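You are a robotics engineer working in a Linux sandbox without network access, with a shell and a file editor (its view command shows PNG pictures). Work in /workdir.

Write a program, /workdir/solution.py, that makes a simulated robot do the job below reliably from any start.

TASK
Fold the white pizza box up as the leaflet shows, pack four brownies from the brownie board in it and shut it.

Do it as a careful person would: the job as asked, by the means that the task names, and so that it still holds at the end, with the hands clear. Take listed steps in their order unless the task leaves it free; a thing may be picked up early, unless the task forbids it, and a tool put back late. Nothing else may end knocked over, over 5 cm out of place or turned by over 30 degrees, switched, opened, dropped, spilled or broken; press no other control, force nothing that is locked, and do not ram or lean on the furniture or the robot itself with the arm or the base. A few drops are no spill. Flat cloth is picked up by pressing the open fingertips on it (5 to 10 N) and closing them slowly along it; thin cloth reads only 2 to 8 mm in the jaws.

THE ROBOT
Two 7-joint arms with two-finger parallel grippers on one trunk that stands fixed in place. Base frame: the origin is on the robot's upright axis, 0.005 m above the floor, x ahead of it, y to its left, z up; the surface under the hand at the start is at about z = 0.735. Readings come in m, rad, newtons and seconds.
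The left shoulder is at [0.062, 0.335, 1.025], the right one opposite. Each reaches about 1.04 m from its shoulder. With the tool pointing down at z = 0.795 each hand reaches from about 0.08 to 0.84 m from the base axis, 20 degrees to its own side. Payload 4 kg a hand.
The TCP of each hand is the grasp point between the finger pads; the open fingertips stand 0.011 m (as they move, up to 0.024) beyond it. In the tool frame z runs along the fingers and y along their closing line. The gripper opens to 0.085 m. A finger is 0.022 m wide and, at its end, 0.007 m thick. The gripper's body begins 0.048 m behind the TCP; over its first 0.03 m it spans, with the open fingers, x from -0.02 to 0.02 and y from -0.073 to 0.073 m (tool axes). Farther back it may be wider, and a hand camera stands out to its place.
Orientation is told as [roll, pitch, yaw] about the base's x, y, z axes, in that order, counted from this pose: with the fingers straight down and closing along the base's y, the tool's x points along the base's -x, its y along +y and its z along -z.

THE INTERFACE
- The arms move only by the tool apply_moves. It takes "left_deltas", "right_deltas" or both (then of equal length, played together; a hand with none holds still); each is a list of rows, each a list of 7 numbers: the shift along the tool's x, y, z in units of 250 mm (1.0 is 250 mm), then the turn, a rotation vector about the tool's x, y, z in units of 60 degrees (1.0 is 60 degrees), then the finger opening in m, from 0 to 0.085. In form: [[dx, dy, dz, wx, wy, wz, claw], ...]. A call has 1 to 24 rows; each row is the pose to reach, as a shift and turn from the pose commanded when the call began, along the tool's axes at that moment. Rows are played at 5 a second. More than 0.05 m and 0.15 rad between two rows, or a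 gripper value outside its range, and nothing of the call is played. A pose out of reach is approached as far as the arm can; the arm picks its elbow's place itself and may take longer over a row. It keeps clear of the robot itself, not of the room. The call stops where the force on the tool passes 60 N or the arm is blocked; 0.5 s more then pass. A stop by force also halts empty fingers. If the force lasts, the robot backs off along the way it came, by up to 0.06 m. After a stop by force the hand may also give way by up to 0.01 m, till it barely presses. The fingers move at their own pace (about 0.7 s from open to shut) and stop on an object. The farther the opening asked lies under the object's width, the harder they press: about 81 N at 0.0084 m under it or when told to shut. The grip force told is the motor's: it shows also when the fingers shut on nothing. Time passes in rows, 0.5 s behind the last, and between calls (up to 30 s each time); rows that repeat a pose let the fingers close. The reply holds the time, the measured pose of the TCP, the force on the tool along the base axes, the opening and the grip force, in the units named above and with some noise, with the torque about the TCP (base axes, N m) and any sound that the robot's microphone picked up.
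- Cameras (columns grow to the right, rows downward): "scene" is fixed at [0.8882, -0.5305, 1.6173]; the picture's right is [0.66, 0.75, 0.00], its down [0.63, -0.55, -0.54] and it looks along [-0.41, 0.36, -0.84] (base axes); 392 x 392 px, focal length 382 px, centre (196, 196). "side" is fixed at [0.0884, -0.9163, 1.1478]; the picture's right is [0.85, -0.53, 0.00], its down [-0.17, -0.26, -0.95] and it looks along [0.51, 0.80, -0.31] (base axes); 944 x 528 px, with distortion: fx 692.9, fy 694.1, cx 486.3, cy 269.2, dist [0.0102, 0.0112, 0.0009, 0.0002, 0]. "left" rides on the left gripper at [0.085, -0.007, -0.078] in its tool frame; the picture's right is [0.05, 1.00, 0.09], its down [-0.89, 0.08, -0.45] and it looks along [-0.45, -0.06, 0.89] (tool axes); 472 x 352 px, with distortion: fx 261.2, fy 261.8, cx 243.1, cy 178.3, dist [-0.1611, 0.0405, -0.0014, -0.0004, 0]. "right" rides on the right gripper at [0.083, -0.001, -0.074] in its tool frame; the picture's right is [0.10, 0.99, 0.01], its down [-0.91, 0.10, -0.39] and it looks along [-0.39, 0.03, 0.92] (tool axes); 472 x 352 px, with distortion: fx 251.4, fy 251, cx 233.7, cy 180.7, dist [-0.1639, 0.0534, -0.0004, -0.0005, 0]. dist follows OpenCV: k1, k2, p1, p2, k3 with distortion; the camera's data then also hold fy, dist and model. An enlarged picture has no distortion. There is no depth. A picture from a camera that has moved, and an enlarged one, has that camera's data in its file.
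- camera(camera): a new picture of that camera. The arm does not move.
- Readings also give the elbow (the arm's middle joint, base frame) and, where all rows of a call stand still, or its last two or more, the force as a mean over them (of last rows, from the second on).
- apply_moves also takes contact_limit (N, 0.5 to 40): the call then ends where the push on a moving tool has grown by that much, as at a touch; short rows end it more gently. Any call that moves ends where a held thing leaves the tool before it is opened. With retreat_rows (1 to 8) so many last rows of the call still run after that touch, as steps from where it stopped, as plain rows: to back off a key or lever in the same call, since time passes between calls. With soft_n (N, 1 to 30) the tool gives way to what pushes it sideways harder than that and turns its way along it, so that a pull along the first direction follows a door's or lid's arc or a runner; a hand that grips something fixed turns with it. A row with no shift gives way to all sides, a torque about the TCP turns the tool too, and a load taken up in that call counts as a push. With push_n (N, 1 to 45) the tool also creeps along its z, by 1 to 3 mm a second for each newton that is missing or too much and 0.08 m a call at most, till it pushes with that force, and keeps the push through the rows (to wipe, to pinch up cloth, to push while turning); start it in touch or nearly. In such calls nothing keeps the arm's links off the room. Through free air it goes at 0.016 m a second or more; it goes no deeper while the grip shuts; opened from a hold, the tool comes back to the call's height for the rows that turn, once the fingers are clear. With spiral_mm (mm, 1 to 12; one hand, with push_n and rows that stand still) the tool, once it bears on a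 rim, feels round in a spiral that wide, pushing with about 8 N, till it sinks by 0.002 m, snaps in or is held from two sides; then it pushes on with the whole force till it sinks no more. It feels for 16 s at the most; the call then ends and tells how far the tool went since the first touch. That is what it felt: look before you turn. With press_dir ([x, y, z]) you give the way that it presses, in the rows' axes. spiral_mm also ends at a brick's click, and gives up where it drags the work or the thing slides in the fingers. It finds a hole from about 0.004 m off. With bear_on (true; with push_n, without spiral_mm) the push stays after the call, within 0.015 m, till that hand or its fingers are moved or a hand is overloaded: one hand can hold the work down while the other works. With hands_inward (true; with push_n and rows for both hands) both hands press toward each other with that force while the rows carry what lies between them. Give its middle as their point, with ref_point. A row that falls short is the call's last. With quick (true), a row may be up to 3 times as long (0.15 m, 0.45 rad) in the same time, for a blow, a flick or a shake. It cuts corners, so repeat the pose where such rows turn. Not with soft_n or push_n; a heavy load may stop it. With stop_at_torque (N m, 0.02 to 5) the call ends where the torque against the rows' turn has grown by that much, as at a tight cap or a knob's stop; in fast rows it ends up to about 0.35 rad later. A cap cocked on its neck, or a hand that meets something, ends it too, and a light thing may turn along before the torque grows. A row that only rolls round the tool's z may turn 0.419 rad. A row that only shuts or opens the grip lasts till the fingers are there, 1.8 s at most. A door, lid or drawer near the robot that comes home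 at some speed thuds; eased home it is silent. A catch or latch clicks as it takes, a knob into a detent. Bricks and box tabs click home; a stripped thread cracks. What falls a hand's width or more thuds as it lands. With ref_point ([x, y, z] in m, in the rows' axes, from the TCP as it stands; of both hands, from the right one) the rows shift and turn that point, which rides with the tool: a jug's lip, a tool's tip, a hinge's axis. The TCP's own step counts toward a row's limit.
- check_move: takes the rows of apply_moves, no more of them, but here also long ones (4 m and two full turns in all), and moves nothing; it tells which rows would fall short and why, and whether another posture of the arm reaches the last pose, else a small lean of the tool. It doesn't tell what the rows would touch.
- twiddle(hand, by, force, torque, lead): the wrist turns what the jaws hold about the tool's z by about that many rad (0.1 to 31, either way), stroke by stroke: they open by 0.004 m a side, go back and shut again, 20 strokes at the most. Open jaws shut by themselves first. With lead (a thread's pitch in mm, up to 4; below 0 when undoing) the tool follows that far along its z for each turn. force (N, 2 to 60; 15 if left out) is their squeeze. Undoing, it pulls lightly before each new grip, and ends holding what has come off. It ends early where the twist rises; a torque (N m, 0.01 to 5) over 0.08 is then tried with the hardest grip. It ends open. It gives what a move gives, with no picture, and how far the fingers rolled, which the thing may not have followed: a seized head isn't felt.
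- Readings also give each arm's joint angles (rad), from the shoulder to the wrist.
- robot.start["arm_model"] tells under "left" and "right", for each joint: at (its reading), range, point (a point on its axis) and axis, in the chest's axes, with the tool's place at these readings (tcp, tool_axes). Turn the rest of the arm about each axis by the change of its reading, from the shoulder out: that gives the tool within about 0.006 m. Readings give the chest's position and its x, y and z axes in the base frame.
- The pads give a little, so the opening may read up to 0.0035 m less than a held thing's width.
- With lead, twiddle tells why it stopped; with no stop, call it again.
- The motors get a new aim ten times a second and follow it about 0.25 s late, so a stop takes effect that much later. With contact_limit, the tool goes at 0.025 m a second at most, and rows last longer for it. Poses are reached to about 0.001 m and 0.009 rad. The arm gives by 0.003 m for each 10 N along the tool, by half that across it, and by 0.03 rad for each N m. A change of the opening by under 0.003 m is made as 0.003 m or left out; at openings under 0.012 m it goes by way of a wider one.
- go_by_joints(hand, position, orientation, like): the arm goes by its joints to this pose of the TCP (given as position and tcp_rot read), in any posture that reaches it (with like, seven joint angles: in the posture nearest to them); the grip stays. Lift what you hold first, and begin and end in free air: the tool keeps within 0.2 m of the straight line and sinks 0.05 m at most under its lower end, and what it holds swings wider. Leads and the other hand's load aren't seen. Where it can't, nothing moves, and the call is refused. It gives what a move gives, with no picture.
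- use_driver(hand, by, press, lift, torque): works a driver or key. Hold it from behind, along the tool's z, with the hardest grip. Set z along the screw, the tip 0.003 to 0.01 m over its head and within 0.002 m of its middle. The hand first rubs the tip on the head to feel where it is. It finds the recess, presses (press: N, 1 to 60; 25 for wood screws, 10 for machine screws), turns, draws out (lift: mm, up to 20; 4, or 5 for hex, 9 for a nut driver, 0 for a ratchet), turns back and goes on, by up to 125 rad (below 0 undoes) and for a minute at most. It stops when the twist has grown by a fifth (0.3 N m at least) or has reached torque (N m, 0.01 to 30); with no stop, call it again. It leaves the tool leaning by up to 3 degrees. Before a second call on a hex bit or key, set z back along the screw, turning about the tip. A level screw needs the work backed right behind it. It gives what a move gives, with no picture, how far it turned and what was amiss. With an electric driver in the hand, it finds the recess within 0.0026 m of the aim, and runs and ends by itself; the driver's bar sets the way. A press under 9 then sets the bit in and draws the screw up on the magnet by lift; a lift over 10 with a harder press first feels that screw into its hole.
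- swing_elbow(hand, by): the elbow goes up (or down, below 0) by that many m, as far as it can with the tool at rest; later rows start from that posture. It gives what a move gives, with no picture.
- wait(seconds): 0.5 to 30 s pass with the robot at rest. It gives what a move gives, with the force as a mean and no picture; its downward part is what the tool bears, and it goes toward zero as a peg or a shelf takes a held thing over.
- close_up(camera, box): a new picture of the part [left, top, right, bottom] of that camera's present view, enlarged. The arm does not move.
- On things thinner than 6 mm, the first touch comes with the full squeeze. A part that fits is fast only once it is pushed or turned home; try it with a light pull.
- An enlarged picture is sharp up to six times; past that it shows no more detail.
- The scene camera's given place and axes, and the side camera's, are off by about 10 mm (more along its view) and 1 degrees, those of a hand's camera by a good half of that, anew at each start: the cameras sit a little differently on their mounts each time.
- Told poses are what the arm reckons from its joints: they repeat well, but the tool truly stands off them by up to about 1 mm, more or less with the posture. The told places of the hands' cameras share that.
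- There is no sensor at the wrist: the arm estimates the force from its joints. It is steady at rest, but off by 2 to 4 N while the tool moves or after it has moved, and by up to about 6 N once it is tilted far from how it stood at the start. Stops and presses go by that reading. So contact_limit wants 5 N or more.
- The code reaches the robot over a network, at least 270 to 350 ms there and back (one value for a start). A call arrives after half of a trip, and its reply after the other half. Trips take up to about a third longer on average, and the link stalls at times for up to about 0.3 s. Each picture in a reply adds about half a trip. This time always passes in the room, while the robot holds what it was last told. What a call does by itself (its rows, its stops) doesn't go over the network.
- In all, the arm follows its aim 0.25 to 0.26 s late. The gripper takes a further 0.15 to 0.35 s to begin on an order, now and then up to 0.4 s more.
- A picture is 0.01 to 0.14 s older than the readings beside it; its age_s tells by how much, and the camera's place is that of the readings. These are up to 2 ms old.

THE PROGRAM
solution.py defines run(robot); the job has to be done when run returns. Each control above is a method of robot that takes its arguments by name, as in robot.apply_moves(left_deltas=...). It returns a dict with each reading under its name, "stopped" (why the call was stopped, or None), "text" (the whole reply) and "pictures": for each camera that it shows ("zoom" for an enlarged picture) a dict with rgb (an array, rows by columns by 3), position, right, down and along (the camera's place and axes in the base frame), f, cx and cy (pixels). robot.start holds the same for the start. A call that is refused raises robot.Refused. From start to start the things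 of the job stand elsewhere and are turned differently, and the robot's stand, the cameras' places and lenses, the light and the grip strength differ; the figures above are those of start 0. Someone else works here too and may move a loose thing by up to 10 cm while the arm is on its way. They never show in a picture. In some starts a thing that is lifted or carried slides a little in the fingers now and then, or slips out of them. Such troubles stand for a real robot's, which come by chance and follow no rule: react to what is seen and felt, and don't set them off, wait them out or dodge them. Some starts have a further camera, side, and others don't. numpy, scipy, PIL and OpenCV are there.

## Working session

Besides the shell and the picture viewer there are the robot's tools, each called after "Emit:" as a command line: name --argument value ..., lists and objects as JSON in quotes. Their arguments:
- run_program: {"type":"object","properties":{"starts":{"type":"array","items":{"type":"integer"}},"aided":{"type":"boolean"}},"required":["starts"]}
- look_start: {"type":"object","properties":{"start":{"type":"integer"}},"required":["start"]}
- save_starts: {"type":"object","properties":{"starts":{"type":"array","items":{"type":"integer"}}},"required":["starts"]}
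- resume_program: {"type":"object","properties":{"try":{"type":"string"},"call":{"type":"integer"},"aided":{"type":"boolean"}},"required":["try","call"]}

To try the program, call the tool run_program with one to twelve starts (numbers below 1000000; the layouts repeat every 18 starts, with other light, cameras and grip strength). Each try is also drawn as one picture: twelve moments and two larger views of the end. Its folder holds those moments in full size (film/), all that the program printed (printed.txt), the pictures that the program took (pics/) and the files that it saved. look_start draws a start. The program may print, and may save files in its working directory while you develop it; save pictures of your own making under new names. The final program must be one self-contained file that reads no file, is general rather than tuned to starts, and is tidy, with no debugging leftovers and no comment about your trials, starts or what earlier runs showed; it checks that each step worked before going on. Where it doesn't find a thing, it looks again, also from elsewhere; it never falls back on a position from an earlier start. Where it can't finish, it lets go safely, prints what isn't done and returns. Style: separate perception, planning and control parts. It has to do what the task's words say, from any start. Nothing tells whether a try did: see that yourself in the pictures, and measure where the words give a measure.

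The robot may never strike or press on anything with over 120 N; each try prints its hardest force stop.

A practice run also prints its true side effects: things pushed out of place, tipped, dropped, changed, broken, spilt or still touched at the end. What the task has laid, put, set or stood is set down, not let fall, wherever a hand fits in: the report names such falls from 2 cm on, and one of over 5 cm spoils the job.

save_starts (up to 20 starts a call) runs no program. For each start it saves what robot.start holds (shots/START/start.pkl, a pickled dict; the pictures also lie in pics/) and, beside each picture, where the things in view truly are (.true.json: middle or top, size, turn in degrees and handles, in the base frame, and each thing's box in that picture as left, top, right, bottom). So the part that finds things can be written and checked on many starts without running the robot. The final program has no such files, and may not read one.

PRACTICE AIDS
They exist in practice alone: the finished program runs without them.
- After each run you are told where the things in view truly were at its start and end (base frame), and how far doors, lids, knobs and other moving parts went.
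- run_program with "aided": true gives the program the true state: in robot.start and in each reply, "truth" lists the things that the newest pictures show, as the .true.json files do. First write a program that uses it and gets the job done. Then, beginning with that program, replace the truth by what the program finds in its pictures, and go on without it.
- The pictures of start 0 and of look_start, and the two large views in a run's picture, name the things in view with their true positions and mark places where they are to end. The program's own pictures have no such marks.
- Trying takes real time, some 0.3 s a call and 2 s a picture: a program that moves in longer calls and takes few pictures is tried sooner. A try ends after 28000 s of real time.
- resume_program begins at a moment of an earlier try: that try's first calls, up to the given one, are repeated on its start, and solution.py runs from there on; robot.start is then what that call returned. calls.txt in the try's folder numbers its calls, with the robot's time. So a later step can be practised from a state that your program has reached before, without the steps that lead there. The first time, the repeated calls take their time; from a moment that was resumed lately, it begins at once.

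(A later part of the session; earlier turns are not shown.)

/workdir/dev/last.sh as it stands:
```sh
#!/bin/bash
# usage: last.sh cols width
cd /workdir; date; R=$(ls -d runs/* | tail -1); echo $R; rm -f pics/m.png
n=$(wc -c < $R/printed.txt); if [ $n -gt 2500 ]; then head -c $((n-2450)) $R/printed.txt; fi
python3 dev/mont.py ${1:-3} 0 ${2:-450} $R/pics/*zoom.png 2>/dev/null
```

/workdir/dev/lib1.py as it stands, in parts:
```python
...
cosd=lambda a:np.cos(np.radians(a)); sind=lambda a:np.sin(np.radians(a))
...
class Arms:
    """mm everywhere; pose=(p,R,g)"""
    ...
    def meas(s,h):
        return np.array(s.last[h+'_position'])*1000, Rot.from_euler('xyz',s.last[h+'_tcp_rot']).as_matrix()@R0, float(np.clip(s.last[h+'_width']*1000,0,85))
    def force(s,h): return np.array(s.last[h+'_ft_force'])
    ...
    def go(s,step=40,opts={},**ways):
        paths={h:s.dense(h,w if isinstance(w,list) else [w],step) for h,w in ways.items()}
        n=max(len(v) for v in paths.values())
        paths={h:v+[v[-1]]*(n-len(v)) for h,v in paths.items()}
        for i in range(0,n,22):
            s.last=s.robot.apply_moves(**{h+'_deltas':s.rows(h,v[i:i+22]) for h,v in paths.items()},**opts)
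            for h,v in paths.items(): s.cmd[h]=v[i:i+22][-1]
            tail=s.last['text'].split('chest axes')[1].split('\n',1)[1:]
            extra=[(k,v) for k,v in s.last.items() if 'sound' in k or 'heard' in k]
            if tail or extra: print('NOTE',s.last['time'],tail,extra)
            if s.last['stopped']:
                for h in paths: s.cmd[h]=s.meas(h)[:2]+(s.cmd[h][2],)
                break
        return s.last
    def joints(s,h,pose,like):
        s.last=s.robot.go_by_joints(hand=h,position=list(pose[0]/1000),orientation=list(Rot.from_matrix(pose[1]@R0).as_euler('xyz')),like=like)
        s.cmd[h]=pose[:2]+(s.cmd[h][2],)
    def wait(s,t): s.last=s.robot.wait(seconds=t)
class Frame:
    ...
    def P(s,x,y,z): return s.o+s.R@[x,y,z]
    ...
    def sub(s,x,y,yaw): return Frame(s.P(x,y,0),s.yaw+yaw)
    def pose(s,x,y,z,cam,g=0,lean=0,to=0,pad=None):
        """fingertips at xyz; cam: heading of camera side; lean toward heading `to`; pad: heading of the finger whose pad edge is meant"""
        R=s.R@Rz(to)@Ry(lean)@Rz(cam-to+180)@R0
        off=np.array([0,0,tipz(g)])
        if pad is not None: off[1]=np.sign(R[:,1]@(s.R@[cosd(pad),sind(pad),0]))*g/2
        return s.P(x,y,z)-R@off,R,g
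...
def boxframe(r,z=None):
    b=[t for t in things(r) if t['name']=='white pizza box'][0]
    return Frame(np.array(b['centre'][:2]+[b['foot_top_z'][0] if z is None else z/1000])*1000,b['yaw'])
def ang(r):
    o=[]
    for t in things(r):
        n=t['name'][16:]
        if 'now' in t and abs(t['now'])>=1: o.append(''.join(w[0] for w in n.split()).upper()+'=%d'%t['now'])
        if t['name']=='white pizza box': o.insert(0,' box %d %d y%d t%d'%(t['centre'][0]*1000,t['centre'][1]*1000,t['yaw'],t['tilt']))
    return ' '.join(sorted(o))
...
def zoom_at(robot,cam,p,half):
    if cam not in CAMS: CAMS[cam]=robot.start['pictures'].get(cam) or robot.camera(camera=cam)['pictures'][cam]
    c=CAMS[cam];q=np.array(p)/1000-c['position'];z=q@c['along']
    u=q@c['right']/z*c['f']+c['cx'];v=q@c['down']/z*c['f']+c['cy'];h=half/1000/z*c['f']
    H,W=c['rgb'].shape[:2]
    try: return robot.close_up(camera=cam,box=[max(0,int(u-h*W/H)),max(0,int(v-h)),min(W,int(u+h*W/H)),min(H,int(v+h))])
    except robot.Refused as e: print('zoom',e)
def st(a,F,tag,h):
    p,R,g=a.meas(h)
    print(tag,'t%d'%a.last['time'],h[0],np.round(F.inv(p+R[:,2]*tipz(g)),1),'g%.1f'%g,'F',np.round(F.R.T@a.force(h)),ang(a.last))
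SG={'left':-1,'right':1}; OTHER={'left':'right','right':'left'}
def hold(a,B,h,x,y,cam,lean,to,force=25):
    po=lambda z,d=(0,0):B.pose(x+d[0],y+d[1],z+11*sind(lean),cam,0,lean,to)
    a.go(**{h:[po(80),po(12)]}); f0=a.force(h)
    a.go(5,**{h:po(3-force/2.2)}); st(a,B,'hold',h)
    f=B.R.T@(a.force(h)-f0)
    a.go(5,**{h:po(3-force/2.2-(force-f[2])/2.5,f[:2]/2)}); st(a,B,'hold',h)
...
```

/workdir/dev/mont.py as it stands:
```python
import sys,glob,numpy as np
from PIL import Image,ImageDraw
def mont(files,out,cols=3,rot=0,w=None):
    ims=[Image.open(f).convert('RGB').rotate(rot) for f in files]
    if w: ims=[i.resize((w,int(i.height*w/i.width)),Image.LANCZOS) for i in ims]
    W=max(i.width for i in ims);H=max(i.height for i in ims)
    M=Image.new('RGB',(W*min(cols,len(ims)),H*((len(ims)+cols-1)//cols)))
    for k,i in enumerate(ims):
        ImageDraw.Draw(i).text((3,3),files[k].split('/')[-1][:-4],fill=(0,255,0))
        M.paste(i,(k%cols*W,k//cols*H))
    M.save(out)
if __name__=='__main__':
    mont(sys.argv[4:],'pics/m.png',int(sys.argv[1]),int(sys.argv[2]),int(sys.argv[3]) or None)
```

```bash
cd /workdir && python3 - <<'E'
import json,glob,os
for s in sorted(map(int,os.listdir('shots')),key=lambda s:(s%18,s)):
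    fs=sorted(glob.glob(f'shots/{s}/**/*scene*.true.json',recursive=True))
    th=json.load(open(fs[0]))['things']
    b=[t for t in th if t['name']=='white pizza box'][0]
    br=[(t['centre'][:2],t['size'][0]) for t in th if t['name']=='brownie']
    print(s,s%18,b['centre'],b['yaw'],br[:2], len(glob.glob(f'shots/{s}/pics/*side.png')))
E
```

```text
0 0 [0.529, 0.042, 0.737] 9.0 [([0.517, -0.35], 0.046), ([0.427, -0.301], 0.046)] 1
18 0 [0.529, 0.042, 0.737] 9.0 [([0.517, -0.35], 0.046), ([0.427, -0.301], 0.046)] 1
36 0 [0.529, 0.042, 0.737] 9.0 [([0.517, -0.35], 0.046), ([0.427, -0.301], 0.046)] 1
1 1 [0.596, 0.148, 0.742] -106.0 [([0.547, -0.199], 0.045), ([0.508, -0.282], 0.045)] 1
50005 1 [0.596, 0.148, 0.742] -106.0 [([0.547, -0.199], 0.045), ([0.508, -0.282], 0.045)] 1
2 2 [0.477, 0.198, 0.736] -92.0 [([0.445, -0.04], 0.048), ([0.418, -0.147], 0.048)] 1
3 3 [0.438, 0.161, 0.736] -123.0 [([0.463, -0.33], 0.049), ([0.361, -0.271], 0.049)] 1
4 4 [0.48, 0.111, 0.742] -115.0 [([0.436, -0.258], 0.045), ([0.517, -0.233], 0.045)] 1
5 5 [0.391, 0.291, 0.751] -24.0 [([0.407, -0.175], 0.048), ([0.46, -0.02], 0.048)] 1
23 5 [0.391, 0.291, 0.751] -24.0 [([0.406, -0.175], 0.048), ([0.46, -0.02], 0.048)] 1
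41 5 [0.391, 0.291, 0.751] -24.0 [([0.406, -0.175], 0.048), ([0.46, -0.02], 0.048)] 1
6 6 [0.448, 0.12, 0.751] -92.0 [([0.544, -0.19], 0.048), ([0.49, -0.095], 0.048)] 1
50010 6 [0.448, 0.12, 0.751] -92.0 [([0.544, -0.19], 0.048), ([0.49, -0.095], 0.048)] 1
7 7 [0.49, 0.038, 0.746] -55.0 [([0.427, -0.333], 0.046), ([0.356, -0.279], 0.046)] 1
8 8 [0.531, 0.191, 0.741] -100.0 [([0.425, -0.118], 0.047), ([0.493, -0.177], 0.047)] 1
9 9 [0.597, 0.124, 0.751] -3.0 [([0.549, -0.224], 0.046), ([0.648, -0.216], 0.046)] 1
10 10 [0.558, 0.07, 0.732] -117.0 [([0.51, -0.238], 0.05), ([0.589, -0.336], 0.05)] 1
28 10 [0.558, 0.07, 0.732] -117.0 [([0.51, -0.238], 0.05), ([0.589, -0.336], 0.05)] 1
46 10 [0.558, 0.07, 0.732] -117.0 [([0.51, -0.238], 0.05), ([0.589, -0.336], 0.05)] 1
1000 10 [0.558, 0.07, 0.732] -117.0 [([0.51, -0.238], 0.05), ([0.589, -0.336], 0.05)] 1
11 11 [0.527, 0.032, 0.742] 26.0 [([0.477, -0.361], 0.048), ([0.578, -0.209], 0.048)] 1
1001 11 [0.527, 0.032, 0.742] 26.0 [([0.477, -0.361], 0.048), ([0.578, -0.209], 0.048)] 1
12 12 [0.452, 0.146, 0.75] -70.0 [([0.513, -0.244], 0.048), ([0.548, -0.108], 0.048)] 1
1002 12 [0.452, 0.145, 0.75] -70.0 [([0.512, -0.245], 0.048), ([0.548, -0.108], 0.048)] 1
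123456 12 [0.452, 0.145, 0.75] -70.0 [([0.512, -0.245], 0.048), ([0.548, -0.108], 0.048)] 1
13 13 [0.486, 0.247, 0.748] 47.0 [([0.544, -0.138], 0.048), ([0.463, -0.122], 0.048)] 1
1003 13 [0.486, 0.247, 0.748] 47.0 [([0.544, -0.138], 0.048), ([0.463, -0.122], 0.048)] 1
14 14 [0.524, 0.273, 0.749] -51.0 [([0.468, -0.218], 0.05), ([0.396, -0.164], 0.05)] 1
15 15 [0.482, 0.128, 0.741] 10.0 [([0.586, -0.201], 0.048), ([0.455, -0.223], 0.048)] 1
777777 15 [0.482, 0.128, 0.741] 10.0 [([0.586, -0.201], 0.048), ([0.454, -0.223], 0.048)] 1
16 16 [0.431, 0.138, 0.748] -51.0 [([0.508, -0.102], 0.045), ([0.397, -0.096], 0.045)] 1
17 17 [0.454, 0.155, 0.74] -111.0 [([0.522, -0.261], 0.048), ([0.463, -0.186], 0.048)] 1
```

View /workdir/start0/pics/000_scene.png

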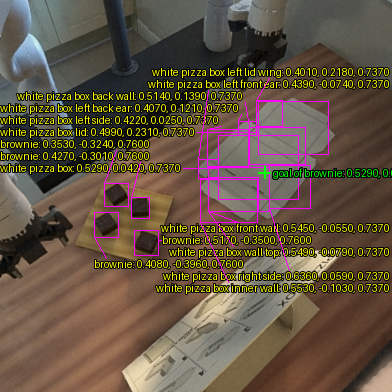

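```bash
cd /workdir && ls runs/012_start10 runs/011_start2 && sed -n '/^def run/,$p' runs/012_start10/solution.py 2>/dev/null; cat runs/012_start10/printed.txt; tail -5 runs/012_start10/calls.txt; ls dev pics
```

```text
runs/011_start2:
calls.txt
film
film.png
printed.txt
solution.py

runs/012_start10:
calls.txt
film
film.png
pics
printed.txt
solution.py
def run(robot):
    a=Arms(robot); B=boxframe(robot.start); G=Frame([440,190,B.o[2]],-90)
    a.joints('left',G.pose(-150,0,200,90,85),[0,.5,0,1.6,0,1,0])
    a.joints('right',G.pose(400,0,200,90,85),[0,.5,0,1.6,0,1,0])
    print(a.last['left_joint angles'],a.last['right_joint angles'])
    a.go(left=[B.pose(0,60,60,180,70),B.pose(0,60,12,180,70)])
    a.go(5,left=B.pose(0,60,0,180,70));st(a,B,'press','left')
    a.go(12,left=G.pose(0,60,0,180,70));st(a,G,'drag','left')
    a.go(left=G.pose(0,60,100,180,70))
    B=boxframe(a.last)
    for h in HANDS:
        o=OTHER[h];s=SG[h];out=90-90*s
        a.go(**{h:B.pose(s*130,0,100,90,60),o:B.pose(-s*60,0,100,out,0,25,out+180)})
        hold(a,B,o,-s*35,0,out,25,out+180)
        F=B.sub(s*86.5,0,out)
        lift(a,F,h,43.5,90-out)
        sweep(a,F,h,43.5,90-out,136,7)
        print(a.last['left_joint angles'],a.last['right_joint angles'])
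        zoom_at(robot,'scene',B.P(0,0,50),170)
        a.go(**{o:B.pose(-s*35,0,100,out,0,25,out+180),h:B.pose(s*130,0,100,90,60)})
        B=boxframe(a.last)
[-0.225, 0.309, -0.25, 1.871, 0.089, 0.976, -0.061] [0.272, 0.33, -0.035, 1.822, 0.009, 0.99, -0.314]
press t20 l [-0.4 60.4  3.4] g70.5 F [-0.  1.  6.]  box 559 70 y-117 t0
drag t24 l [ 1.3 61.2  3.5] g70.5 F [1. 0. 6.]  box 483 175 y-101 t0
hold t33 r [33.5  0.6  7. ] g0.0 F [ 4. -2. 17.]  box 484 177 y-100 t0
hold t34 r [33.3  0.6  7.1] g0.0 F [-0. -0. 19.]  box 484 177 y-100 t0
bite t37 l [10.4  0.4  3.8] g61.2 F [11. -2.  1.]  box 484 174 y-100 t0
lifted t40 l [-4.2  0.5 35.1] g61.2 F [9. 0. 3.]  box 484 174 y-100 t0 LS=47
rest t42 l [19.6  0.4  6.6] g60.4 F [ 1. -1.  1.]  box 484 174 y-100 t0 LS=20
swept t53 l [-48.6  -0.9  29. ] g60.8 F [ 7. -2.  0.]  box 484 174 y-100 t0 LS=125
set t56 l [-8.5  0.3 84.4] g60.4 F [ 0. -1.  0.]  box 484 176 y-100 t0 LS=73
[-0.148, 0.623, -0.361, 1.815, 0.155, 0.74, -0.086] [0.433, 0.948, -0.45, 1.614, 0.23, 0.286, 0.545]
hold t65 l [-35.    0.2   6.7] g0.0 F [-3. -2. 24.]  box 483 173 y-100 t0 LS=73
hold t66 l [-35.    0.1   6.8] g0.0 F [-0. -0. 26.]  box 483 173 y-100 t0 LS=73
bite t70 r [11.   0.1  3.9] g61.2 F [10.  0.  5.]  box 483 174 y-100 t0 LS=73
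lifted t73 r [-2.2  0.6 32.5] g61.2 F [10.  0.  1.]  box 484 176 y-100 t0 LS=73 RS=41
rest t75 r [20.  -0.4  7. ] g60.0 F [ 0.  0. -0.]  box 484 176 y-100 t0 LS=73 RS=16
swept t86 r [-48.8   2.   29.6] g60.4 F [4. 2. 2.]  box 485 178 y-100 t0 LS=73 RS=118
set t89 r [-7.7 -0.5 84.6] g60.0 F [ 0.  1. -1.]  box 485 178 y-100 t0 LS=73 RS=69
[-0.572, 1.031, -0.864, 1.82, 0.492, 0.634, 1.33] [0.82, 0.798, 0.093, 1.374, -0.168, 0.894, -0.831]
28 78.7 s apply_moves
29 86.6 s wait
30 89.5 s apply_moves
31 89.9 s close_up
32 91.6 s apply_moves
dev:
last.sh
lib0.py
lib1.py
mont.py

pics:
lefts.png
m.png
scenes.png
```

```bash
cd /workdir && cat >> dev/lib1.py <<'E'
def ear(a,B,h,s,e,sig,top,r=36):
    out=90-90*s
    def po(phi,up=16):
        d=np.array([cosd(phi),sind(phi)]);o=np.array([sind(phi),-cosd(phi)])
        t,n=r*d+(1.5+11*abs(o[0])+7*abs(o[1]))*o
        return B.pose(s*(86.5+up*cosd(sig)-n*sind(sig)),e*(73.2+t),1.5+up*sind(sig)+n*cosd(sig)*.5,90,0,12,out)
    a.go(**{h:[po(-20,70),po(-20)]})
    a.go(10,**{h:[po(p) for p in np.linspace(0,90,7)]}); st(a,B,'ear90',h)
    a.go(10,**{h:[po(p) for p in np.linspace(90,top,7)]+[po(top)]*3}); st(a,B,'eartop',h)
    a.go(15,**{h:[po(p) for p in np.linspace(top,90,4)]+[po(90,80)]}); st(a,B,'set',h)
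E
cat dev/lib1.py > solution.py; cat >> solution.py <<'E'
def run(robot):
    a=Arms(robot); B=boxframe(robot.start)
    for h in HANDS:
        o=OTHER[h];s=SG[h];out=90-90*s
        a.go(**{h:B.pose(s*130,0,100,90,0,12,out),o:B.pose(-s*60,0,100,out,0,25,out+180)})
        hold(a,B,o,-s*40,0,out,25,out+180,15)
        for e in (-1,1):
            ear(a,B,h,s,e,73,170)
        zoom_at(robot,'scene',B.P(0,0,50),170)
        a.go(**{o:B.pose(-s*35,0,100,out,0,25,out+180),h:B.pose(s*130,0,100,90,0,12,out)})
        B=boxframe(a.last)
    a.go(**{h:B.pose(SG[h]*200,0,200,90,0) for h in HANDS})
    zoom_at(robot,'scene',B.P(0,0,20),130)
E
```

```text
(no output)
```

Emit:
resume_program --try "012_start10" --call 32 --aided true

```text
start 10: the program ran to its end; ended at 163 s after 31 calls; force stops 0; side effects: none; picture: runs/015_start10/film.png
truly, at the start (base frame, m): white pizza box middle [0.558, 0.07, 0.732], turned -117.0 degrees; brownie middle [0.51, -0.238, 0.757], turned -116.0 degrees; white pizza box inside top [0.56, 0.069, 0.733], turned -117.0 degrees; brownie middle [0.589, -0.336, 0.757], turned 118.0 degrees; brownie middle [0.426, -0.309, 0.757], turned 129.0 degrees; brownie middle [0.483, -0.401, 0.757], turned 131.0 degrees; brownie board middle [0.508, -0.313, 0.737], turned 34.0 degrees; white pizza box right front ear middle [0.42, 0.019, 0.732], turned to -0.0 degrees (shut 90.0, open 0.0); white pizza box inner wall middle [0.427, 0.136, 0.732], turned to 0.0 degrees (shut 90.0, open 0.0); white pizza box wall top middle [0.449, 0.125, 0.732], turned to -0.0 degrees (shut 90.0, open 0.0); white pizza box front wall middle [0.471, 0.114, 0.732], turned to -0.0 degrees (shut 90.0, open 0.0); white pizza box right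 side middle [0.51, -0.027, 0.732], turned to 0.0 degrees (shut 90.0, open 0.0); white pizza box right back ear middle [0.597, -0.071, 0.732], turned to 0.0 degrees (shut 90.0, open 0.0); white pizza box left front ear middle [0.518, 0.211, 0.732], turned to -0.0 degrees (shut 90.0, open 0.0); white pizza box right lid wing middle [0.687, -0.106, 0.732], turned to 0.0 degrees (shut 90.0, open 0.0); white pizza box back wall middle [0.646, 0.025, 0.732], turned to -0.0 degrees (shut 90.0, open 0.0)
truly, at the end (base frame, m): white pizza box middle [0.483, 0.178, 0.732], turned -99.0 degrees; brownie middle [0.51, -0.238, 0.757], turned -116.0 degrees; white pizza box inside top [0.485, 0.178, 0.733], turned -99.0 degrees; brownie middle [0.589, -0.336, 0.757], turned 118.0 degrees; brownie middle [0.426, -0.309, 0.757], turned 129.0 degrees; brownie middle [0.483, -0.401, 0.757], turned 131.0 degrees; white pizza box right side middle [0.468, 0.082, 0.751], turned to 62.1 degrees (shut 90.0, open 0.0); white pizza box left side middle [0.499, 0.272, 0.751], turned to 65.0 degrees (shut 90.0, open 0.0); white pizza box right back ear middle [0.543, 0.092, 0.762], turned to 91.2 degrees (shut 90.0, open 0.0); white pizza box right front ear middle [0.399, 0.118, 0.763], turned to 89.9 degrees (shut 90.0, open 0.0); white pizza box left front ear middle [0.424, 0.26, 0.763], turned to 92.1 degrees (shut 90.0, open 0.0); white pizza box left back ear middle [0.567, 0.238, 0.762], turned to 91.6 degrees (shut 90.0, open 0.0); white pizza box right lid wing middle [0.659, 0.049, 0.732], turned to 0.0 degrees (shut 90.0, open 0.0); white pizza box back wall middle [0.58, 0.162, 0.732], turned to -0.0 degrees (shut 90.0, open 0.0); white pizza box left lid wing middle [0.691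, 0.243, 0.732], turned to 0.0 degrees (shut 90.0, open 0.0); white pizza box front wall middle [0.386, 0.194, 0.732], turned to 0.0 degrees (shut 90.0, open 0.0)
truly, parts that move: white pizza box right front ear turns from 90 (shut) to 0 (open) degrees: -0 at the start, -0 to 167.3 on the way, 89.9 at the end; white pizza box inner wall turns from 90 (shut) to 0 (open) degrees: 0 at the start, 0 to 0 on the way, -0 at the end; white pizza box wall top turns from 90 (shut) to 0 (open) degrees: -0 at the start, -0 to -0 on the way, -0 at the end; white pizza box front wall turns from 90 (shut) to 0 (open) degrees: -0 at the start, -0 to -0 on the way, 0 at the end; white pizza box right side turns from 90 (shut) to 0 (open) degrees: 0 at the start, 0 to 118.3 on the way, 62.1 at the end; white pizza box right back ear turns from 90 (shut) to 0 (open) degrees: 0 at the start, 0 to 169.5 on the way, 91.2 at the end; white pizza box left front ear turns from 90 (shut) to 0 (open) degrees: -0 at the start, -0 to 171 on the way, 92.1 at the end; white pizza box right lid wing turns from 90 (shut) to 0 (open) degrees: 0 at the start, 0 to 0 on the way, 0 at the end
hold t98 r [38.5  0.7  7.1] g0.0 F [ 1. -1. 10.]  box 484 178 y-100 t0 LS=73 RS=69
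hold t99 r [38.6  0.8  7. ] g0.0 F [ 1. -1. 12.]  box 484 178 y-100 t0 LS=73 RS=69
ear90 t104 l [-57.2 -86.7  22.5] g0.0 F [-2. -2.  1.]  box 485 178 y-100 t0 LFE=88 LS=79 RS=69
eartop t107 l [-75.9 -40.   19.5] g0.0 F [0. 1. 1.]  box 485 178 y-100 t0 LFE=171 LS=64 RS=69
set t111 l [-76.  -85.7  83.7] g0.0 F [-0.  2.  2.]  box 485 178 y-100 t0 LFE=92 LS=64 RS=69
ear90 t116 l [-57.   85.7  22.2] g0.0 F [-3.  2.  1.]  box 485 178 y-100 t0 LBE=91 LFE=92 LS=79 RS=69
eartop t119 l [-75.1  39.   19.7] g0.0 F [-1.  1.  1.]  box 485 178 y-100 t0 LBE=170 LFE=92 LS=65 RS=69
set t122 l [-75.8  85.9  83.4] g0.0 F [-1.  1.  1.]  box 485 178 y-100 t0 LBE=91 LFE=92 LS=65 RS=69
hold t132 l [-40.4   0.1   6.8] g0.0 F [-2. -2. 15.]  box 484 177 y-100 t0 LBE=91 LFE=92 LS=65 RS=69
hold t133 l [-40.3   0.2   6.8] g0.0 F [-2.  1. 17.]  box 484 177 y-100 t0 LBE=91 LFE=92 LS=65 RS=69
ear90 t138 r [ 56.5 -85.6  22. ] g0.0 F [ 0. -1. -1.]  box 484 177 y-100 t0 LBE=91 LFE=92 LS=65 RFE=88 RS=76
eartop t141 r [ 75.2 -39.1  19.5] g0.0 F [-1.  0. -1.]  box 484 177 y-100 t0 LBE=91 LFE=92 LS=65 RFE=167 RS=61
set t144 r [ 75.7 -85.7  83.3] g0.0 F [-1.  0. -1.]  box 484 177 y-100 t0 LBE=91 LFE=92 LS=65 RFE=90 RS=61
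ear90 t149 r [56.8 85.4 22.6] g0.0 F [ 1.  1. -1.]  box 484 177 y-99 t0 LBE=91 LFE=92 LS=65 RBE=93 RS=76
eartop t153 r [75.2 39.4 19.7] g0.0 F [-0. -1. -0.]  box 484 177 y-99 t0 LBE=91 LFE=92 LS=65 RBE=169 RFE=90 RS=62
set t156 r [75.7 85.3 83.5] g0.0 F [ 0.  0. -2.]  box 484 177 y-100 t0 LBE=91 LFE=92 LS=65 RBE=91 RFE=90 RS=62
```

```bash
cd /workdir && dev/last.sh 3 470
```

```text
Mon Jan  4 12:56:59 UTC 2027
runs/015_start10
```

View /workdir/pics/m.png

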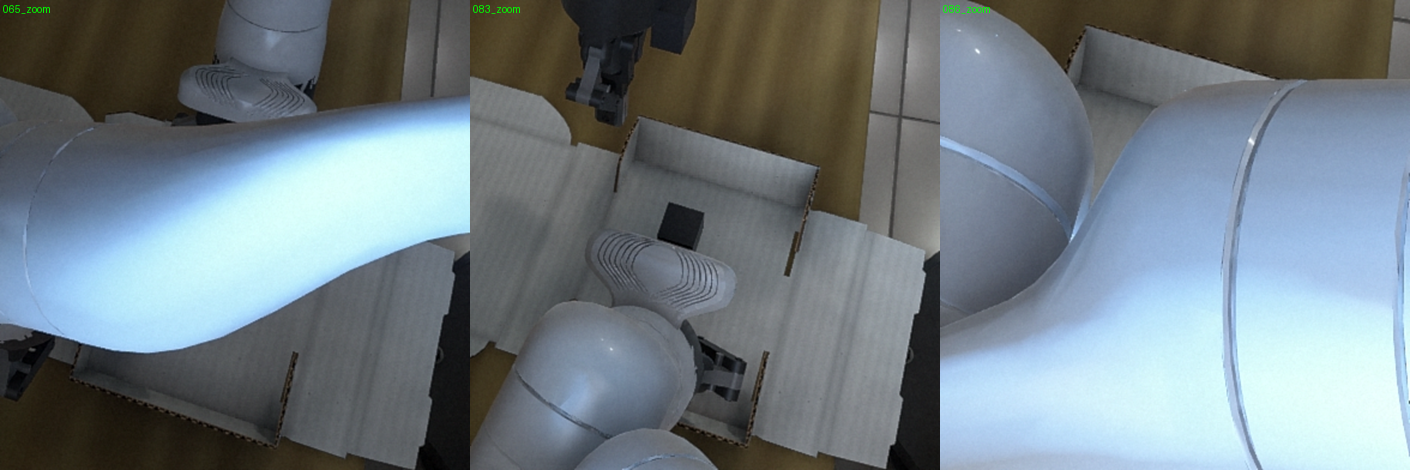

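```bash
cd /workdir && tail -3 runs/015_start10/calls.txt && cat >> dev/lib1.py <<'E'
def front(a,B,h,cam,pic=lambda:None):
    F=B.sub(0,-76.5,-90); c=cam+90; L=90.5; bite=7
    po=lambda u,z:F.pose(u,0,z+0.7,c,60,6,0,0)
    a.go(**{h:[po(L+8,90),po(L+8,8)]})
    a.go(5,**{h:[po(L+8,-.5),po(L-bite,-.5),po(L-bite,-.5)]}); st(a,F,'bite',h)
    a.go(8,**{h:[po((L-bite)*cosd(t),(L-bite)*sind(t)) for t in np.linspace(5,50,10)]}); st(a,F,'lift',h)
    a.go(10,**{h:[po(80*cosd(t),80*sind(t)) for t in np.linspace(60,92,5)]}); st(a,F,'up',h)
    pic()
    a.go(20,**{h:[po(80*cosd(t),80*sind(t)) for t in np.linspace(80,40,3)]+[po(85,60),po(85,100)]}); st(a,F,'rest',h)
    g=26
    pi=lambda u,z,ln=12:F.pose(u,0,z,c,g,ln,0,180)
    a.go(**{h:[pi(105,100),pi(105,50)]})
    a.go(10,**{h:[pi(70,50),pi(45,66),pi(20,74),pi(8,75)]}); st(a,F,'up2',h)
    a.go(6,**{h:[pi(7-33*sind(t),46+31*cosd(t)) for t in np.linspace(15,60,4)]}); st(a,F,'60',h)
    pic()
    a.go(6,**{h:[pi(-23,54),pi(-23,47)]}); st(a,F,'90',h)
    pic()
    pq=lambda u,z,g,ln:F.pose(u,0,z,c,g,ln,0,0)
    a.go(5,**{h:[pq(2,32,g,6),pq(2,20,g,0)]}); st(a,F,'down',h)
    pic()
    for w in (22,18,15,12,9):
        a.go(5,**{h:[pq(2,20,w,0)]*3}); st(a,F,'close',h)
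    pic()
    a.go(5,**{h:[pq(8,20,22,0)]*4}); st(a,F,'open',h)
    a.go(**{h:pq(8,110,22,0)}); st(a,F,'clear',h)
    pic()
E
cat dev/lib1.py > solution.py; cat >> solution.py <<'E'
def run(robot):
    a=Arms(robot); B=boxframe(robot.start)
    a.go(left=B.pose(-100,-150,200,180,60))
    hold(a,B,'right',30,30,225,25,45,25)
    front(a,B,'left',180,lambda:zoom_at(robot,'scene',B.P(0,-70,40),120))
E
```

```text
61 158.6 s apply_moves
62 161.8 s apply_moves
63 162.2 s close_up
```

Emit:
resume_program --try "015_start10" --call 62 --aided true

```text
start 10: the program ran to its end; ended at 214 s after 28 calls; force stops 0; side effects: treat box is still touched; picture: runs/016_start10/film.png
truly, at the start (base frame, m): white pizza box middle [0.558, 0.07, 0.732], turned -117.0 degrees; brownie middle [0.51, -0.238, 0.757], turned -116.0 degrees; white pizza box inside top [0.56, 0.069, 0.733], turned -117.0 degrees; brownie middle [0.589, -0.336, 0.757], turned 118.0 degrees; brownie middle [0.426, -0.309, 0.757], turned 129.0 degrees; brownie middle [0.483, -0.401, 0.757], turned 131.0 degrees; brownie board middle [0.508, -0.313, 0.737], turned 34.0 degrees; white pizza box right front ear middle [0.42, 0.019, 0.732], turned to -0.0 degrees (shut 90.0, open 0.0); white pizza box inner wall middle [0.427, 0.136, 0.732], turned to 0.0 degrees (shut 90.0, open 0.0); white pizza box wall top middle [0.449, 0.125, 0.732], turned to -0.0 degrees (shut 90.0, open 0.0); white pizza box front wall middle [0.471, 0.114, 0.732], turned to -0.0 degrees (shut 90.0, open 0.0); white pizza box right side middle [0.51, -0.027, 0.732], turned to 0.0 degrees (shut 90.0, open 0.0); white pizza box right back ear middle [0.597, -0.071, 0.732], turned to 0.0 degrees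 (shut 90.0, open 0.0); white pizza box left front ear middle [0.518, 0.211, 0.732], turned to -0.0 degrees (shut 90.0, open 0.0); white pizza box right lid wing middle [0.687, -0.106, 0.732], turned to 0.0 degrees (shut 90.0, open 0.0); white pizza box back wall middle [0.646, 0.025, 0.732], turned to -0.0 degrees (shut 90.0, open 0.0)
truly, at the end (base frame, m): white pizza box middle [0.485, 0.179, 0.732], turned -99.0 degrees; brownie middle [0.51, -0.238, 0.757], turned -116.0 degrees; white pizza box inside top [0.487, 0.179, 0.733], turned -99.0 degrees; brownie middle [0.589, -0.336, 0.757], turned 118.0 degrees; brownie middle [0.426, -0.309, 0.757], turned 129.0 degrees; brownie middle [0.483, -0.401, 0.757], turned 131.0 degrees; white pizza box right back ear middle [0.545, 0.093, 0.762], turned to 91.2 degrees (shut 90.0, open 0.0); white pizza box right side middle [0.47, 0.084, 0.751], turned to 62.1 degrees (shut 90.0, open 0.0); white pizza box back wall middle [0.582, 0.163, 0.732], turned to 0.0 degrees (shut 90.0, open 0.0); white pizza box right front ear middle [0.401, 0.12, 0.763], turned to 89.9 degrees (shut 90.0, open 0.0); white pizza box left back ear middle [0.569, 0.24, 0.761], turned to 91.6 degrees (shut 90.0, open 0.0); white pizza box left side middle [0.501, 0.274, 0.751], turned to 65.0 degrees (shut 90.0, open 0.0); white pizza box front wall middle [0.388, 0.195, 0.732], turned to 0.0 degrees (shut 90.0, open 0.0); white pizza box left front ear middle [0.426, 0.261, 0.763], turned to 92.1 degrees (shut 90.0, open 0.0); white pizza box lid middle [0.674, 0.148, 0.732], turned to -0.0 degrees (shut 90.0, open 0.0); white pizza box wall top middle [0.364, 0.199, 0.732], turned to 0.1 degrees (shut 90.0, open 0.0)
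truly, parts that move: white pizza box right front ear turns from 90 (shut) to 0 (open) degrees: -0 at the start, -0 to 167.3 on the way, 89.9 at the end; white pizza box inner wall turns from 90 (shut) to 0 (open) degrees: 0 at the start, -0.1 to 0.4 on the way, 0.4 at the end; white pizza box wall top turns from 90 (shut) to 0 (open) degrees: -0 at the start, -0 to 0.1 on the way, 0.1 at the end; white pizza box front wall turns from 90 (shut) to 0 (open) degrees: -0 at the start, -0 to -0 on the way, 0 at the end; white pizza box right side turns from 90 (shut) to 0 (open) degrees: 0 at the start, 0 to 76.1 on the way, 62.1 at the end; white pizza box right back ear turns from 90 (shut) to 0 (open) degrees: 0 at the start, 0 to 169.5 on the way, 91.2 at the end; white pizza box left front ear turns from 90 (shut) to 0 (open) degrees: -0 at the start, -0 to 171 on the way, 92.1 at the end; white pizza box right lid wing turns from 90 (shut) to 0 (open) degrees: 0 at the start, 0 to 0 on the way, 0 at the end
hold t171 r [30.1 30.3  6.9] g0.0 F [ 4. -2. 15.]  box 484 178 y-99 t0 LBE=91 LFE=92 LS=65 RBE=91 RFE=89 RS=62
hold t173 r [30.  30.3  6.9] g0.0 F [ 3. -2. 19.]  box 484 178 y-99 t0 LBE=91 LFE=92 LS=65 RBE=91 RFE=89 RS=62
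bite t177 l [58.8 -1.9  2.6] g60.0 F [ 4. -0. -0.]  box 485 179 y-100 t0 LBE=91 LFE=92 LS=65 RBE=91 RFE=89 RS=62
lift t180 l [25.4 -0.9 67.3] g59.7 F [-1. -2.  1.]  box 485 179 y-100 t0 LBE=91 LFE=92 LS=65 RBE=91 RFE=89 RS=62
up t183 l [-28.1  -1.5  82.6] g59.7 F [ 5. -2.  1.]  box 485 179 y-100 t0 LBE=91 LFE=92 LS=65 RBE=91 RFE=89 RS=62
rest t187 l [ 56.9  -1.1 103.5] g59.7 F [-1. -1.  1.]  box 485 179 y-100 t0 LBE=91 LFE=92 LS=65 RBE=91 RFE=89 RS=62
up2 t192 l [ 17.6  -0.  121.7] g25.6 F [0. 0. 1.]  box 485 179 y-100 t0 LBE=91 LFE=92 LS=65 RBE=91 RFE=89 RS=62
60 t195 l [-11.8  -0.4 107.5] g25.6 F [-0. -1.  2.]  box 485 179 y-99 t0 LBE=91 LFE=92 LS=65 RBE=91 RFE=89 RS=62
90 t197 l [-13.1  -0.8  92.6] g25.6 F [-1. -0.  1.]  box 485 179 y-99 t0 LBE=91 LFE=92 LS=65 RBE=91 RFE=89 RS=62
down t200 l [-13.1  -0.8  68.4] g25.6 F [-0. -1.  0.]  box 485 179 y-99 t0 LBE=91 LFE=92 LS=65 RBE=91 RFE=89 RS=62
close t202 l [-11.6  -1.   68.9] g21.7 F [-0. -1. -1.]  box 485 179 y-99 t0 LBE=91 LFE=92 LS=65 RBE=91 RFE=89 RS=62
close t203 l [-9.6 -0.6 68.9] g17.7 F [ 1. -1.  0.]  box 485 179 y-99 t0 LBE=91 LFE=92 LS=65 RBE=91 RFE=89 RS=62
close t205 l [-7.9 -0.9 68.8] g14.8 F [ 0. -1.  1.]  box 485 179 y-99 t0 LBE=91 LFE=92 LS=65 RBE=91 RFE=89 RS=62
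close t206 l [-6.8 -0.4 68.8] g11.6 F [-0. -1.  1.]  box 485 179 y-99 t0 LBE=91 LFE=92 LS=65 RBE=91 RFE=89 RS=62
close t208 l [-4.6 -0.8 69.2] g8.4 F [-1. -2. -0.]  box 485 179 y-99 t0 LBE=91 LFE=92 LS=65 RBE=91 RFE=89 RS=62
open t211 l [-5.3 -0.8 68.8] g22.4 F [ 0. -1. -1.]  box 485 179 y-99 t0 LBE=91 LFE=92 LS=65 RBE=91 RFE=89 RS=62
clear t212 l [ -6.   -0.6 159.1] g22.4 F [-1. -1.  0.]  box 485 179 y-99 t0 LBE=91 LFE=92 LS=65 RBE=91 RFE=89 RS=62
```

```bash
cd /workdir && dev/last.sh 3 470
```

```text
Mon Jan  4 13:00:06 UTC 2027
runs/016_start10
```

View /workdir/pics/m.png

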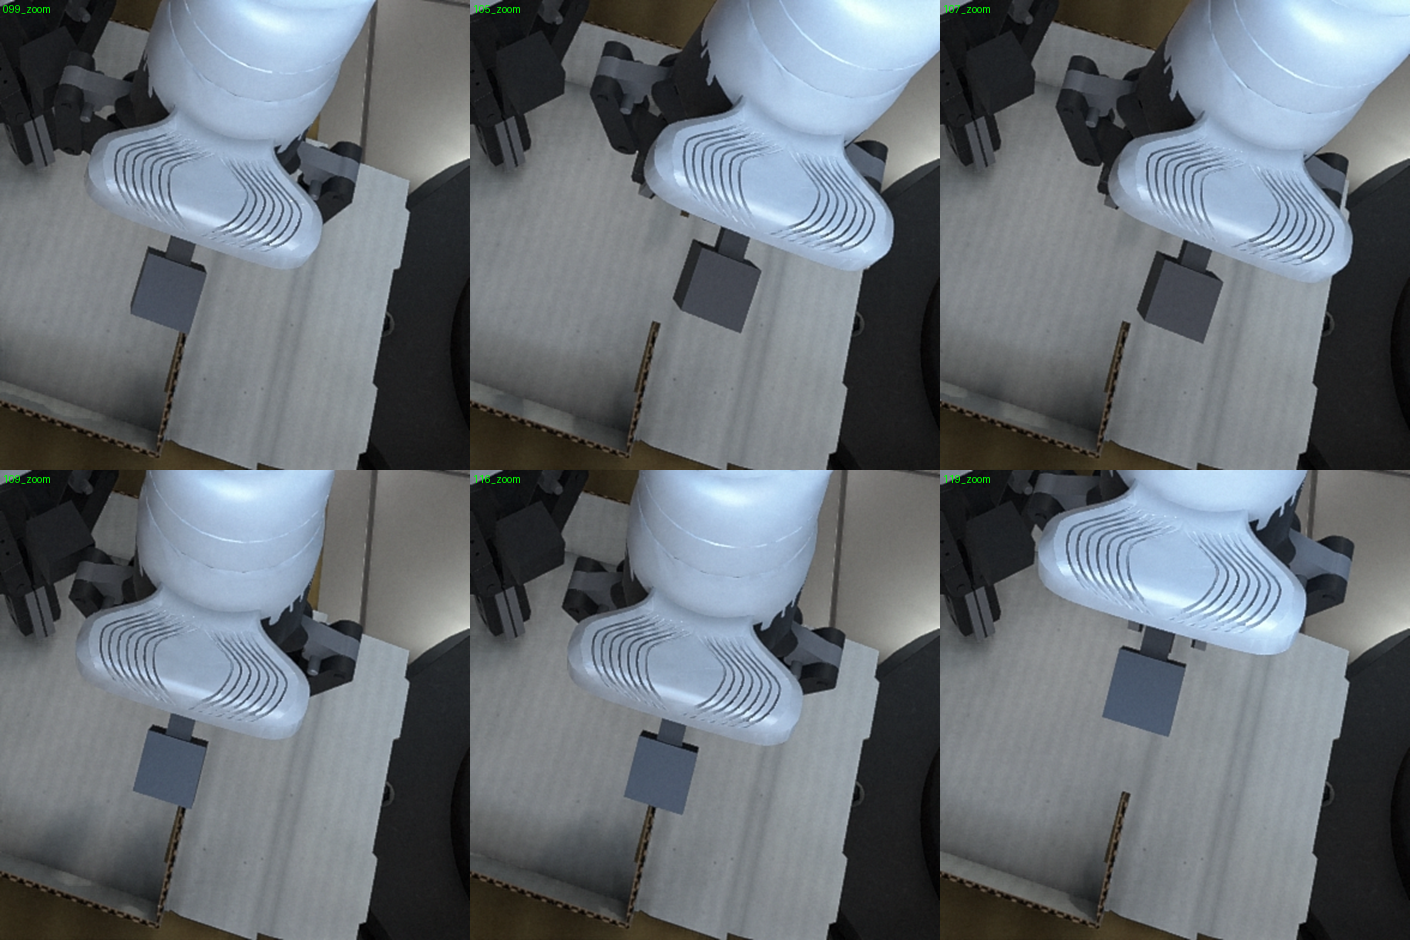

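```bash
cd /workdir && python3 - <<'E'
s=open('dev/lib1.py').read()
s=s.replace("""            if tail or extra: print('NOTE',s.last['time'],tail,extra)
""","""            head=s.last['text'].split('time:')[0].strip()
            if tail or extra or head: print('NOTE',s.last['time'],head,tail,extra)
""")
open('dev/lib1.py','w').write(s)
E
cat dev/lib1.py > solution.py; cat >> solution.py <<'E'
def run(robot):
    a=Arms(robot); B=boxframe(robot.start)
    print(robot.start['text'][:200])
    a.go(right=B.pose(100,-150,200,0,60))
    hold(a,B,'left',-30,30,-45,25,135,28)
    h='right'
    F=B.sub(0,-76.5,-90); c=90; L=90.5; bite=9
    po=lambda u,z:F.pose(u,0,z+0.7,c,60,6,0,0)
    a.go(**{h:[po(L+8,90),po(L+8,8)]})
    a.go(5,**{h:[po(L+8,-.5)]*3}); st(a,F,'free',h)
    a.go(5,**{h:[po(L+8,-.5),po(L-bite,-.5),po(L-bite,-.5)]}); st(a,F,'bite',h)
    for t in (1,2,3,5,8,12,16,22,30):
        a.go(8,**{h:[po((L-bite)*cosd(t),(L-bite)*sind(t))]*2}); st(a,F,'lift',h)
    zoom_at(robot,'scene',B.P(0,-120,40),100)
E
```

```text
(no output)
```

Emit:
resume_program --try "015_start10" --call 62 --aided true

```text
start 10: the program ran to its end; ended at 193 s after 18 calls; force stops 0; side effects: treat box is still touched; treat box inner is still touched; picture: runs/017_start10/film.png
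truly, at the start (base frame, m): white pizza box middle [0.558, 0.07, 0.732], turned -117.0 degrees; brownie middle [0.51, -0.238, 0.757], turned -116.0 degrees; white pizza box inside top [0.56, 0.069, 0.733], turned -117.0 degrees; brownie middle [0.589, -0.336, 0.757], turned 118.0 degrees; brownie middle [0.426, -0.309, 0.757], turned 129.0 degrees; brownie middle [0.483, -0.401, 0.757], turned 131.0 degrees; brownie board middle [0.508, -0.313, 0.737], turned 34.0 degrees; white pizza box right front ear middle [0.42, 0.019, 0.732], turned to -0.0 degrees (shut 90.0, open 0.0); white pizza box inner wall middle [0.427, 0.136, 0.732], turned to 0.0 degrees (shut 90.0, open 0.0); white pizza box wall top middle [0.449, 0.125, 0.732], turned to -0.0 degrees (shut 90.0, open 0.0); white pizza box front wall middle [0.471, 0.114, 0.732], turned to -0.0 degrees (shut 90.0, open 0.0); white pizza box right side middle [0.51, -0.027, 0.732], turned to 0.0 degrees (shut 90.0, open 0.0); white pizza box right back ear middle [0.597, -0.071, 0.732], turned to 0.0 degrees (shut 90.0, open 0.0); white pizza box left front ear middle [0.518, 0.211, 0.732], turned to -0.0 degrees (shut 90.0, open 0.0); white pizza box right lid wing middle [0.687, -0.106, 0.732], turned to 0.0 degrees (shut 90.0, open 0.0); white pizza box back wall middle [0.646, 0.025, 0.732], turned to -0.0 degrees (shut 90.0, open 0.0)
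truly, at the end (base frame, m): white pizza box middle [0.485, 0.178, 0.732], turned -99.0 degrees; brownie middle [0.51, -0.238, 0.757], turned -116.0 degrees; white pizza box inside top [0.487, 0.178, 0.733], turned -99.0 degrees; brownie middle [0.589, -0.336, 0.757], turned 118.0 degrees; brownie middle [0.426, -0.309, 0.757], turned 129.0 degrees; brownie middle [0.483, -0.401, 0.757], turned 131.0 degrees; white pizza box inner wall middle [0.347, 0.2, 0.76], turned to 10.7 degrees (shut 90.0, open 0.0); white pizza box wall top middle [0.366, 0.197, 0.746], turned to 12.1 degrees (shut 90.0, open 0.0); white pizza box left back ear middle [0.569, 0.239, 0.761], turned to 91.6 degrees (shut 90.0, open 0.0); white pizza box front wall middle [0.389, 0.193, 0.738], turned to 16.3 degrees (shut 90.0, open 0.0); white pizza box left side middle [0.501, 0.272, 0.751], turned to 65.0 degrees (shut 90.0, open 0.0); white pizza box back wall middle [0.582, 0.162, 0.732], turned to 0.0 degrees (shut 90.0, open 0.0); white pizza box right front ear middle [0.401, 0.118, 0.763], turned to 89.9 degrees (shut 90.0, open 0.0); white pizza box left front ear middle [0.425, 0.26, 0.763], turned to 92.1 degrees (shut 90.0, open 0.0); white pizza box right back ear middle [0.545, 0.092, 0.762], turned to 91.2 degrees (shut 90.0, open 0.0); white pizza box right side middle [0.47, 0.082, 0.751], turned to 62.1 degrees (shut 90.0, open 0.0)
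truly, parts that move: white pizza box right front ear turns from 90 (shut) to 0 (open) degrees: -0 at the start, -0 to 89.9 on the way, 89.9 at the end; white pizza box inner wall turns from 90 (shut) to 0 (open) degrees: 0 at the start, -0.8 to 10.7 on the way, 10.7 at the end; white pizza box wall top turns from 90 (shut) to 0 (open) degrees: -0 at the start, -0.3 to 12.1 on the way, 12.1 at the end; white pizza box front wall turns from 90 (shut) to 0 (open) degrees: -0 at the start, -0 to 16.3 on the way, 16.3 at the end; white pizza box right side turns from 90 (shut) to 0 (open) degrees: 0 at the start, 0 to 62.1 on the way, 62.1 at the end; white pizza box right back ear turns from 90 (shut) to 0 (open) degrees: 0 at the start, 0 to 91.2 on the way, 91.2 at the end; white pizza box left front ear turns from 90 (shut) to 0 (open) degrees: -0 at the start, -0 to 92.1 on the way, 92.1 at the end; white pizza box right lid wing turns from 90 (shut) to 0 (open) degrees: 0 at the start, 0 to 0 on the way, 0 at the end
time: 161.8
left_position: [0.5149, 0.376, 0.9547]
left_tcp_rot: [0.004, 0.001, 2.987]
left_ft_force: [2.2, 0.3, -0.7]
left_wrist_torque: [-0.11, 0.42, -0.05]
left_width: 0.0
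left_grip_force: 46.7
lef
hold t171 l [-30.9  28.8   6.6] g0.0 F [-4. -6. 30.]  box 483 178 y-99 t0 LBE=91 LFE=92 LS=65 RBE=91 RFE=89 RS=62
hold t173 l [-30.9  28.9   6.6] g0.0 F [-1.  1. 26.]  box 484 178 y-99 t0 LBE=91 LFE=92 LS=65 RBE=91 RFE=89 RS=62
free t177 r [69.4  1.6  2.7] g59.7 F [-0.  0. -1.]  box 484 178 y-99 t0 LBE=91 LFE=92 LS=65 RBE=91 RFE=89 RS=62
bite t179 r [59.4  1.4  1.5] g60.4 F [ 9.  0. -2.]  box 484 178 y-99 t0 LBE=91 LFE=92 LS=65 RBE=91 RFE=89 RS=62
lift t180 r [58.7  1.5  2.6] g60.4 F [ 9. -0. -2.]  box 484 178 y-99 t0 LBE=91 LFE=92 LS=65 RBE=91 RFE=89 RS=62
lift t181 r [58.5  1.7  4.4] g60.4 F [ 8. -0. -2.]  box 484 178 y-99 t0 FW=1 LBE=91 LFE=92 LS=65 RBE=91 RFE=89 RS=62
lift t183 r [58.3  1.9  5.5] g60.4 F [ 7.  1. -2.]  box 485 178 y-99 t0 FW=2 LBE=91 LFE=92 LS=65 RBE=91 RFE=89 RS=62
lift t184 r [58.3  1.8  8.9] g60.4 F [ 7.  1. -3.]  box 485 178 y-99 t0 FW=3 LBE=91 LFE=92 LS=65 RBE=91 RFE=89 RS=62 WT=1
lift t185 r [57.6  2.  13.5] g60.4 F [ 7.  1. -1.]  box 485 178 y-99 t0 FW=4 IW=2 LBE=91 LFE=92 LS=65 RBE=91 RFE=89 RS=62 WT=2
lift t186 r [56.3  2.  19.1] g60.4 F [ 7.  2. -2.]  box 485 178 y-99 t0 FW=6 IW=4 LBE=91 LFE=92 LS=65 RBE=91 RFE=89 RS=62 WT=4
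lift t188 r [54.9  2.  24.5] g60.4 F [ 7.  1. -2.]  box 485 178 y-99 t0 FW=8 IW=5 LBE=91 LFE=92 LS=65 RBE=91 RFE=89 RS=62 WT=6
lift t189 r [51.9  1.9 33. ] g60.4 F [ 6.  2. -1.]  box 485 178 y-99 t0 FW=11 IW=8 LBE=91 LFE=92 LS=65 RBE=91 RFE=89 RS=62 WT=9
lift t191 r [46.8  1.7 43.7] g60.4 F [ 6.  1. -0.]  box 485 178 y-99 t0 FW=16 IW=10 LBE=91 LFE=92 LS=65 RBE=91 RFE=89 RS=62 WT=12
```

```bash
cd /workdir && dev/last.sh 1 700
```

```text
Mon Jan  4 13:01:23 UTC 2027
runs/017_start10
```

```bash
cd /workdir && python3 - <<'E'
s=open('dev/lib1.py').read()
s=s.replace("""            if s.last['stopped']:
""","""            for h in paths:
                m=s.meas(h);dp=np.linalg.norm(m[0]-s.cmd[h][0]);dr=np.degrees(Rot.from_matrix(m[1].T@s.cmd[h][1]).magnitude())
                if dp>6+np.linalg.norm(s.force(h)) or dr>3: print('OFF',h,dp,dr,[l for l in s.last['text'].split('\\n') if not l.startswith(('left_','right_','chest'))])
            if s.last['stopped']:
""")
s=s.replace("L=90.5; bite=7","L=90.5; bite=9")
s=s.replace("if 'now' in t and abs(t['now'])>=1: o.append(''.join(w[0] for w in n.split()).upper()+'=%d'%t['now'])",
"""k=''.join(w[0] for w in n.split()).upper()
        if 'now' in t and abs(t['now']-SEEN.get(k,0))>=1.5: o.append(k+'=%d'%t['now']); SEEN[k]=t['now']""")
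s=s.replace("def ang(r):","SEEN={}\ndef ang(r):")
open('dev/lib1.py','w').write(s)
E
cat dev/lib1.py > solution.py; cat >> solution.py <<'E'
def run(robot):
    a=Arms(robot); B=boxframe(robot.start)
    a.go(right=B.pose(100,-150,200,0,60))
    hold(a,B,'left',-30,35,-45,25,135,28)
    front(a,B,'right',0,lambda:zoom_at(robot,'scene',B.P(0,-70,40),120))
E
```

```text
(no output)
```

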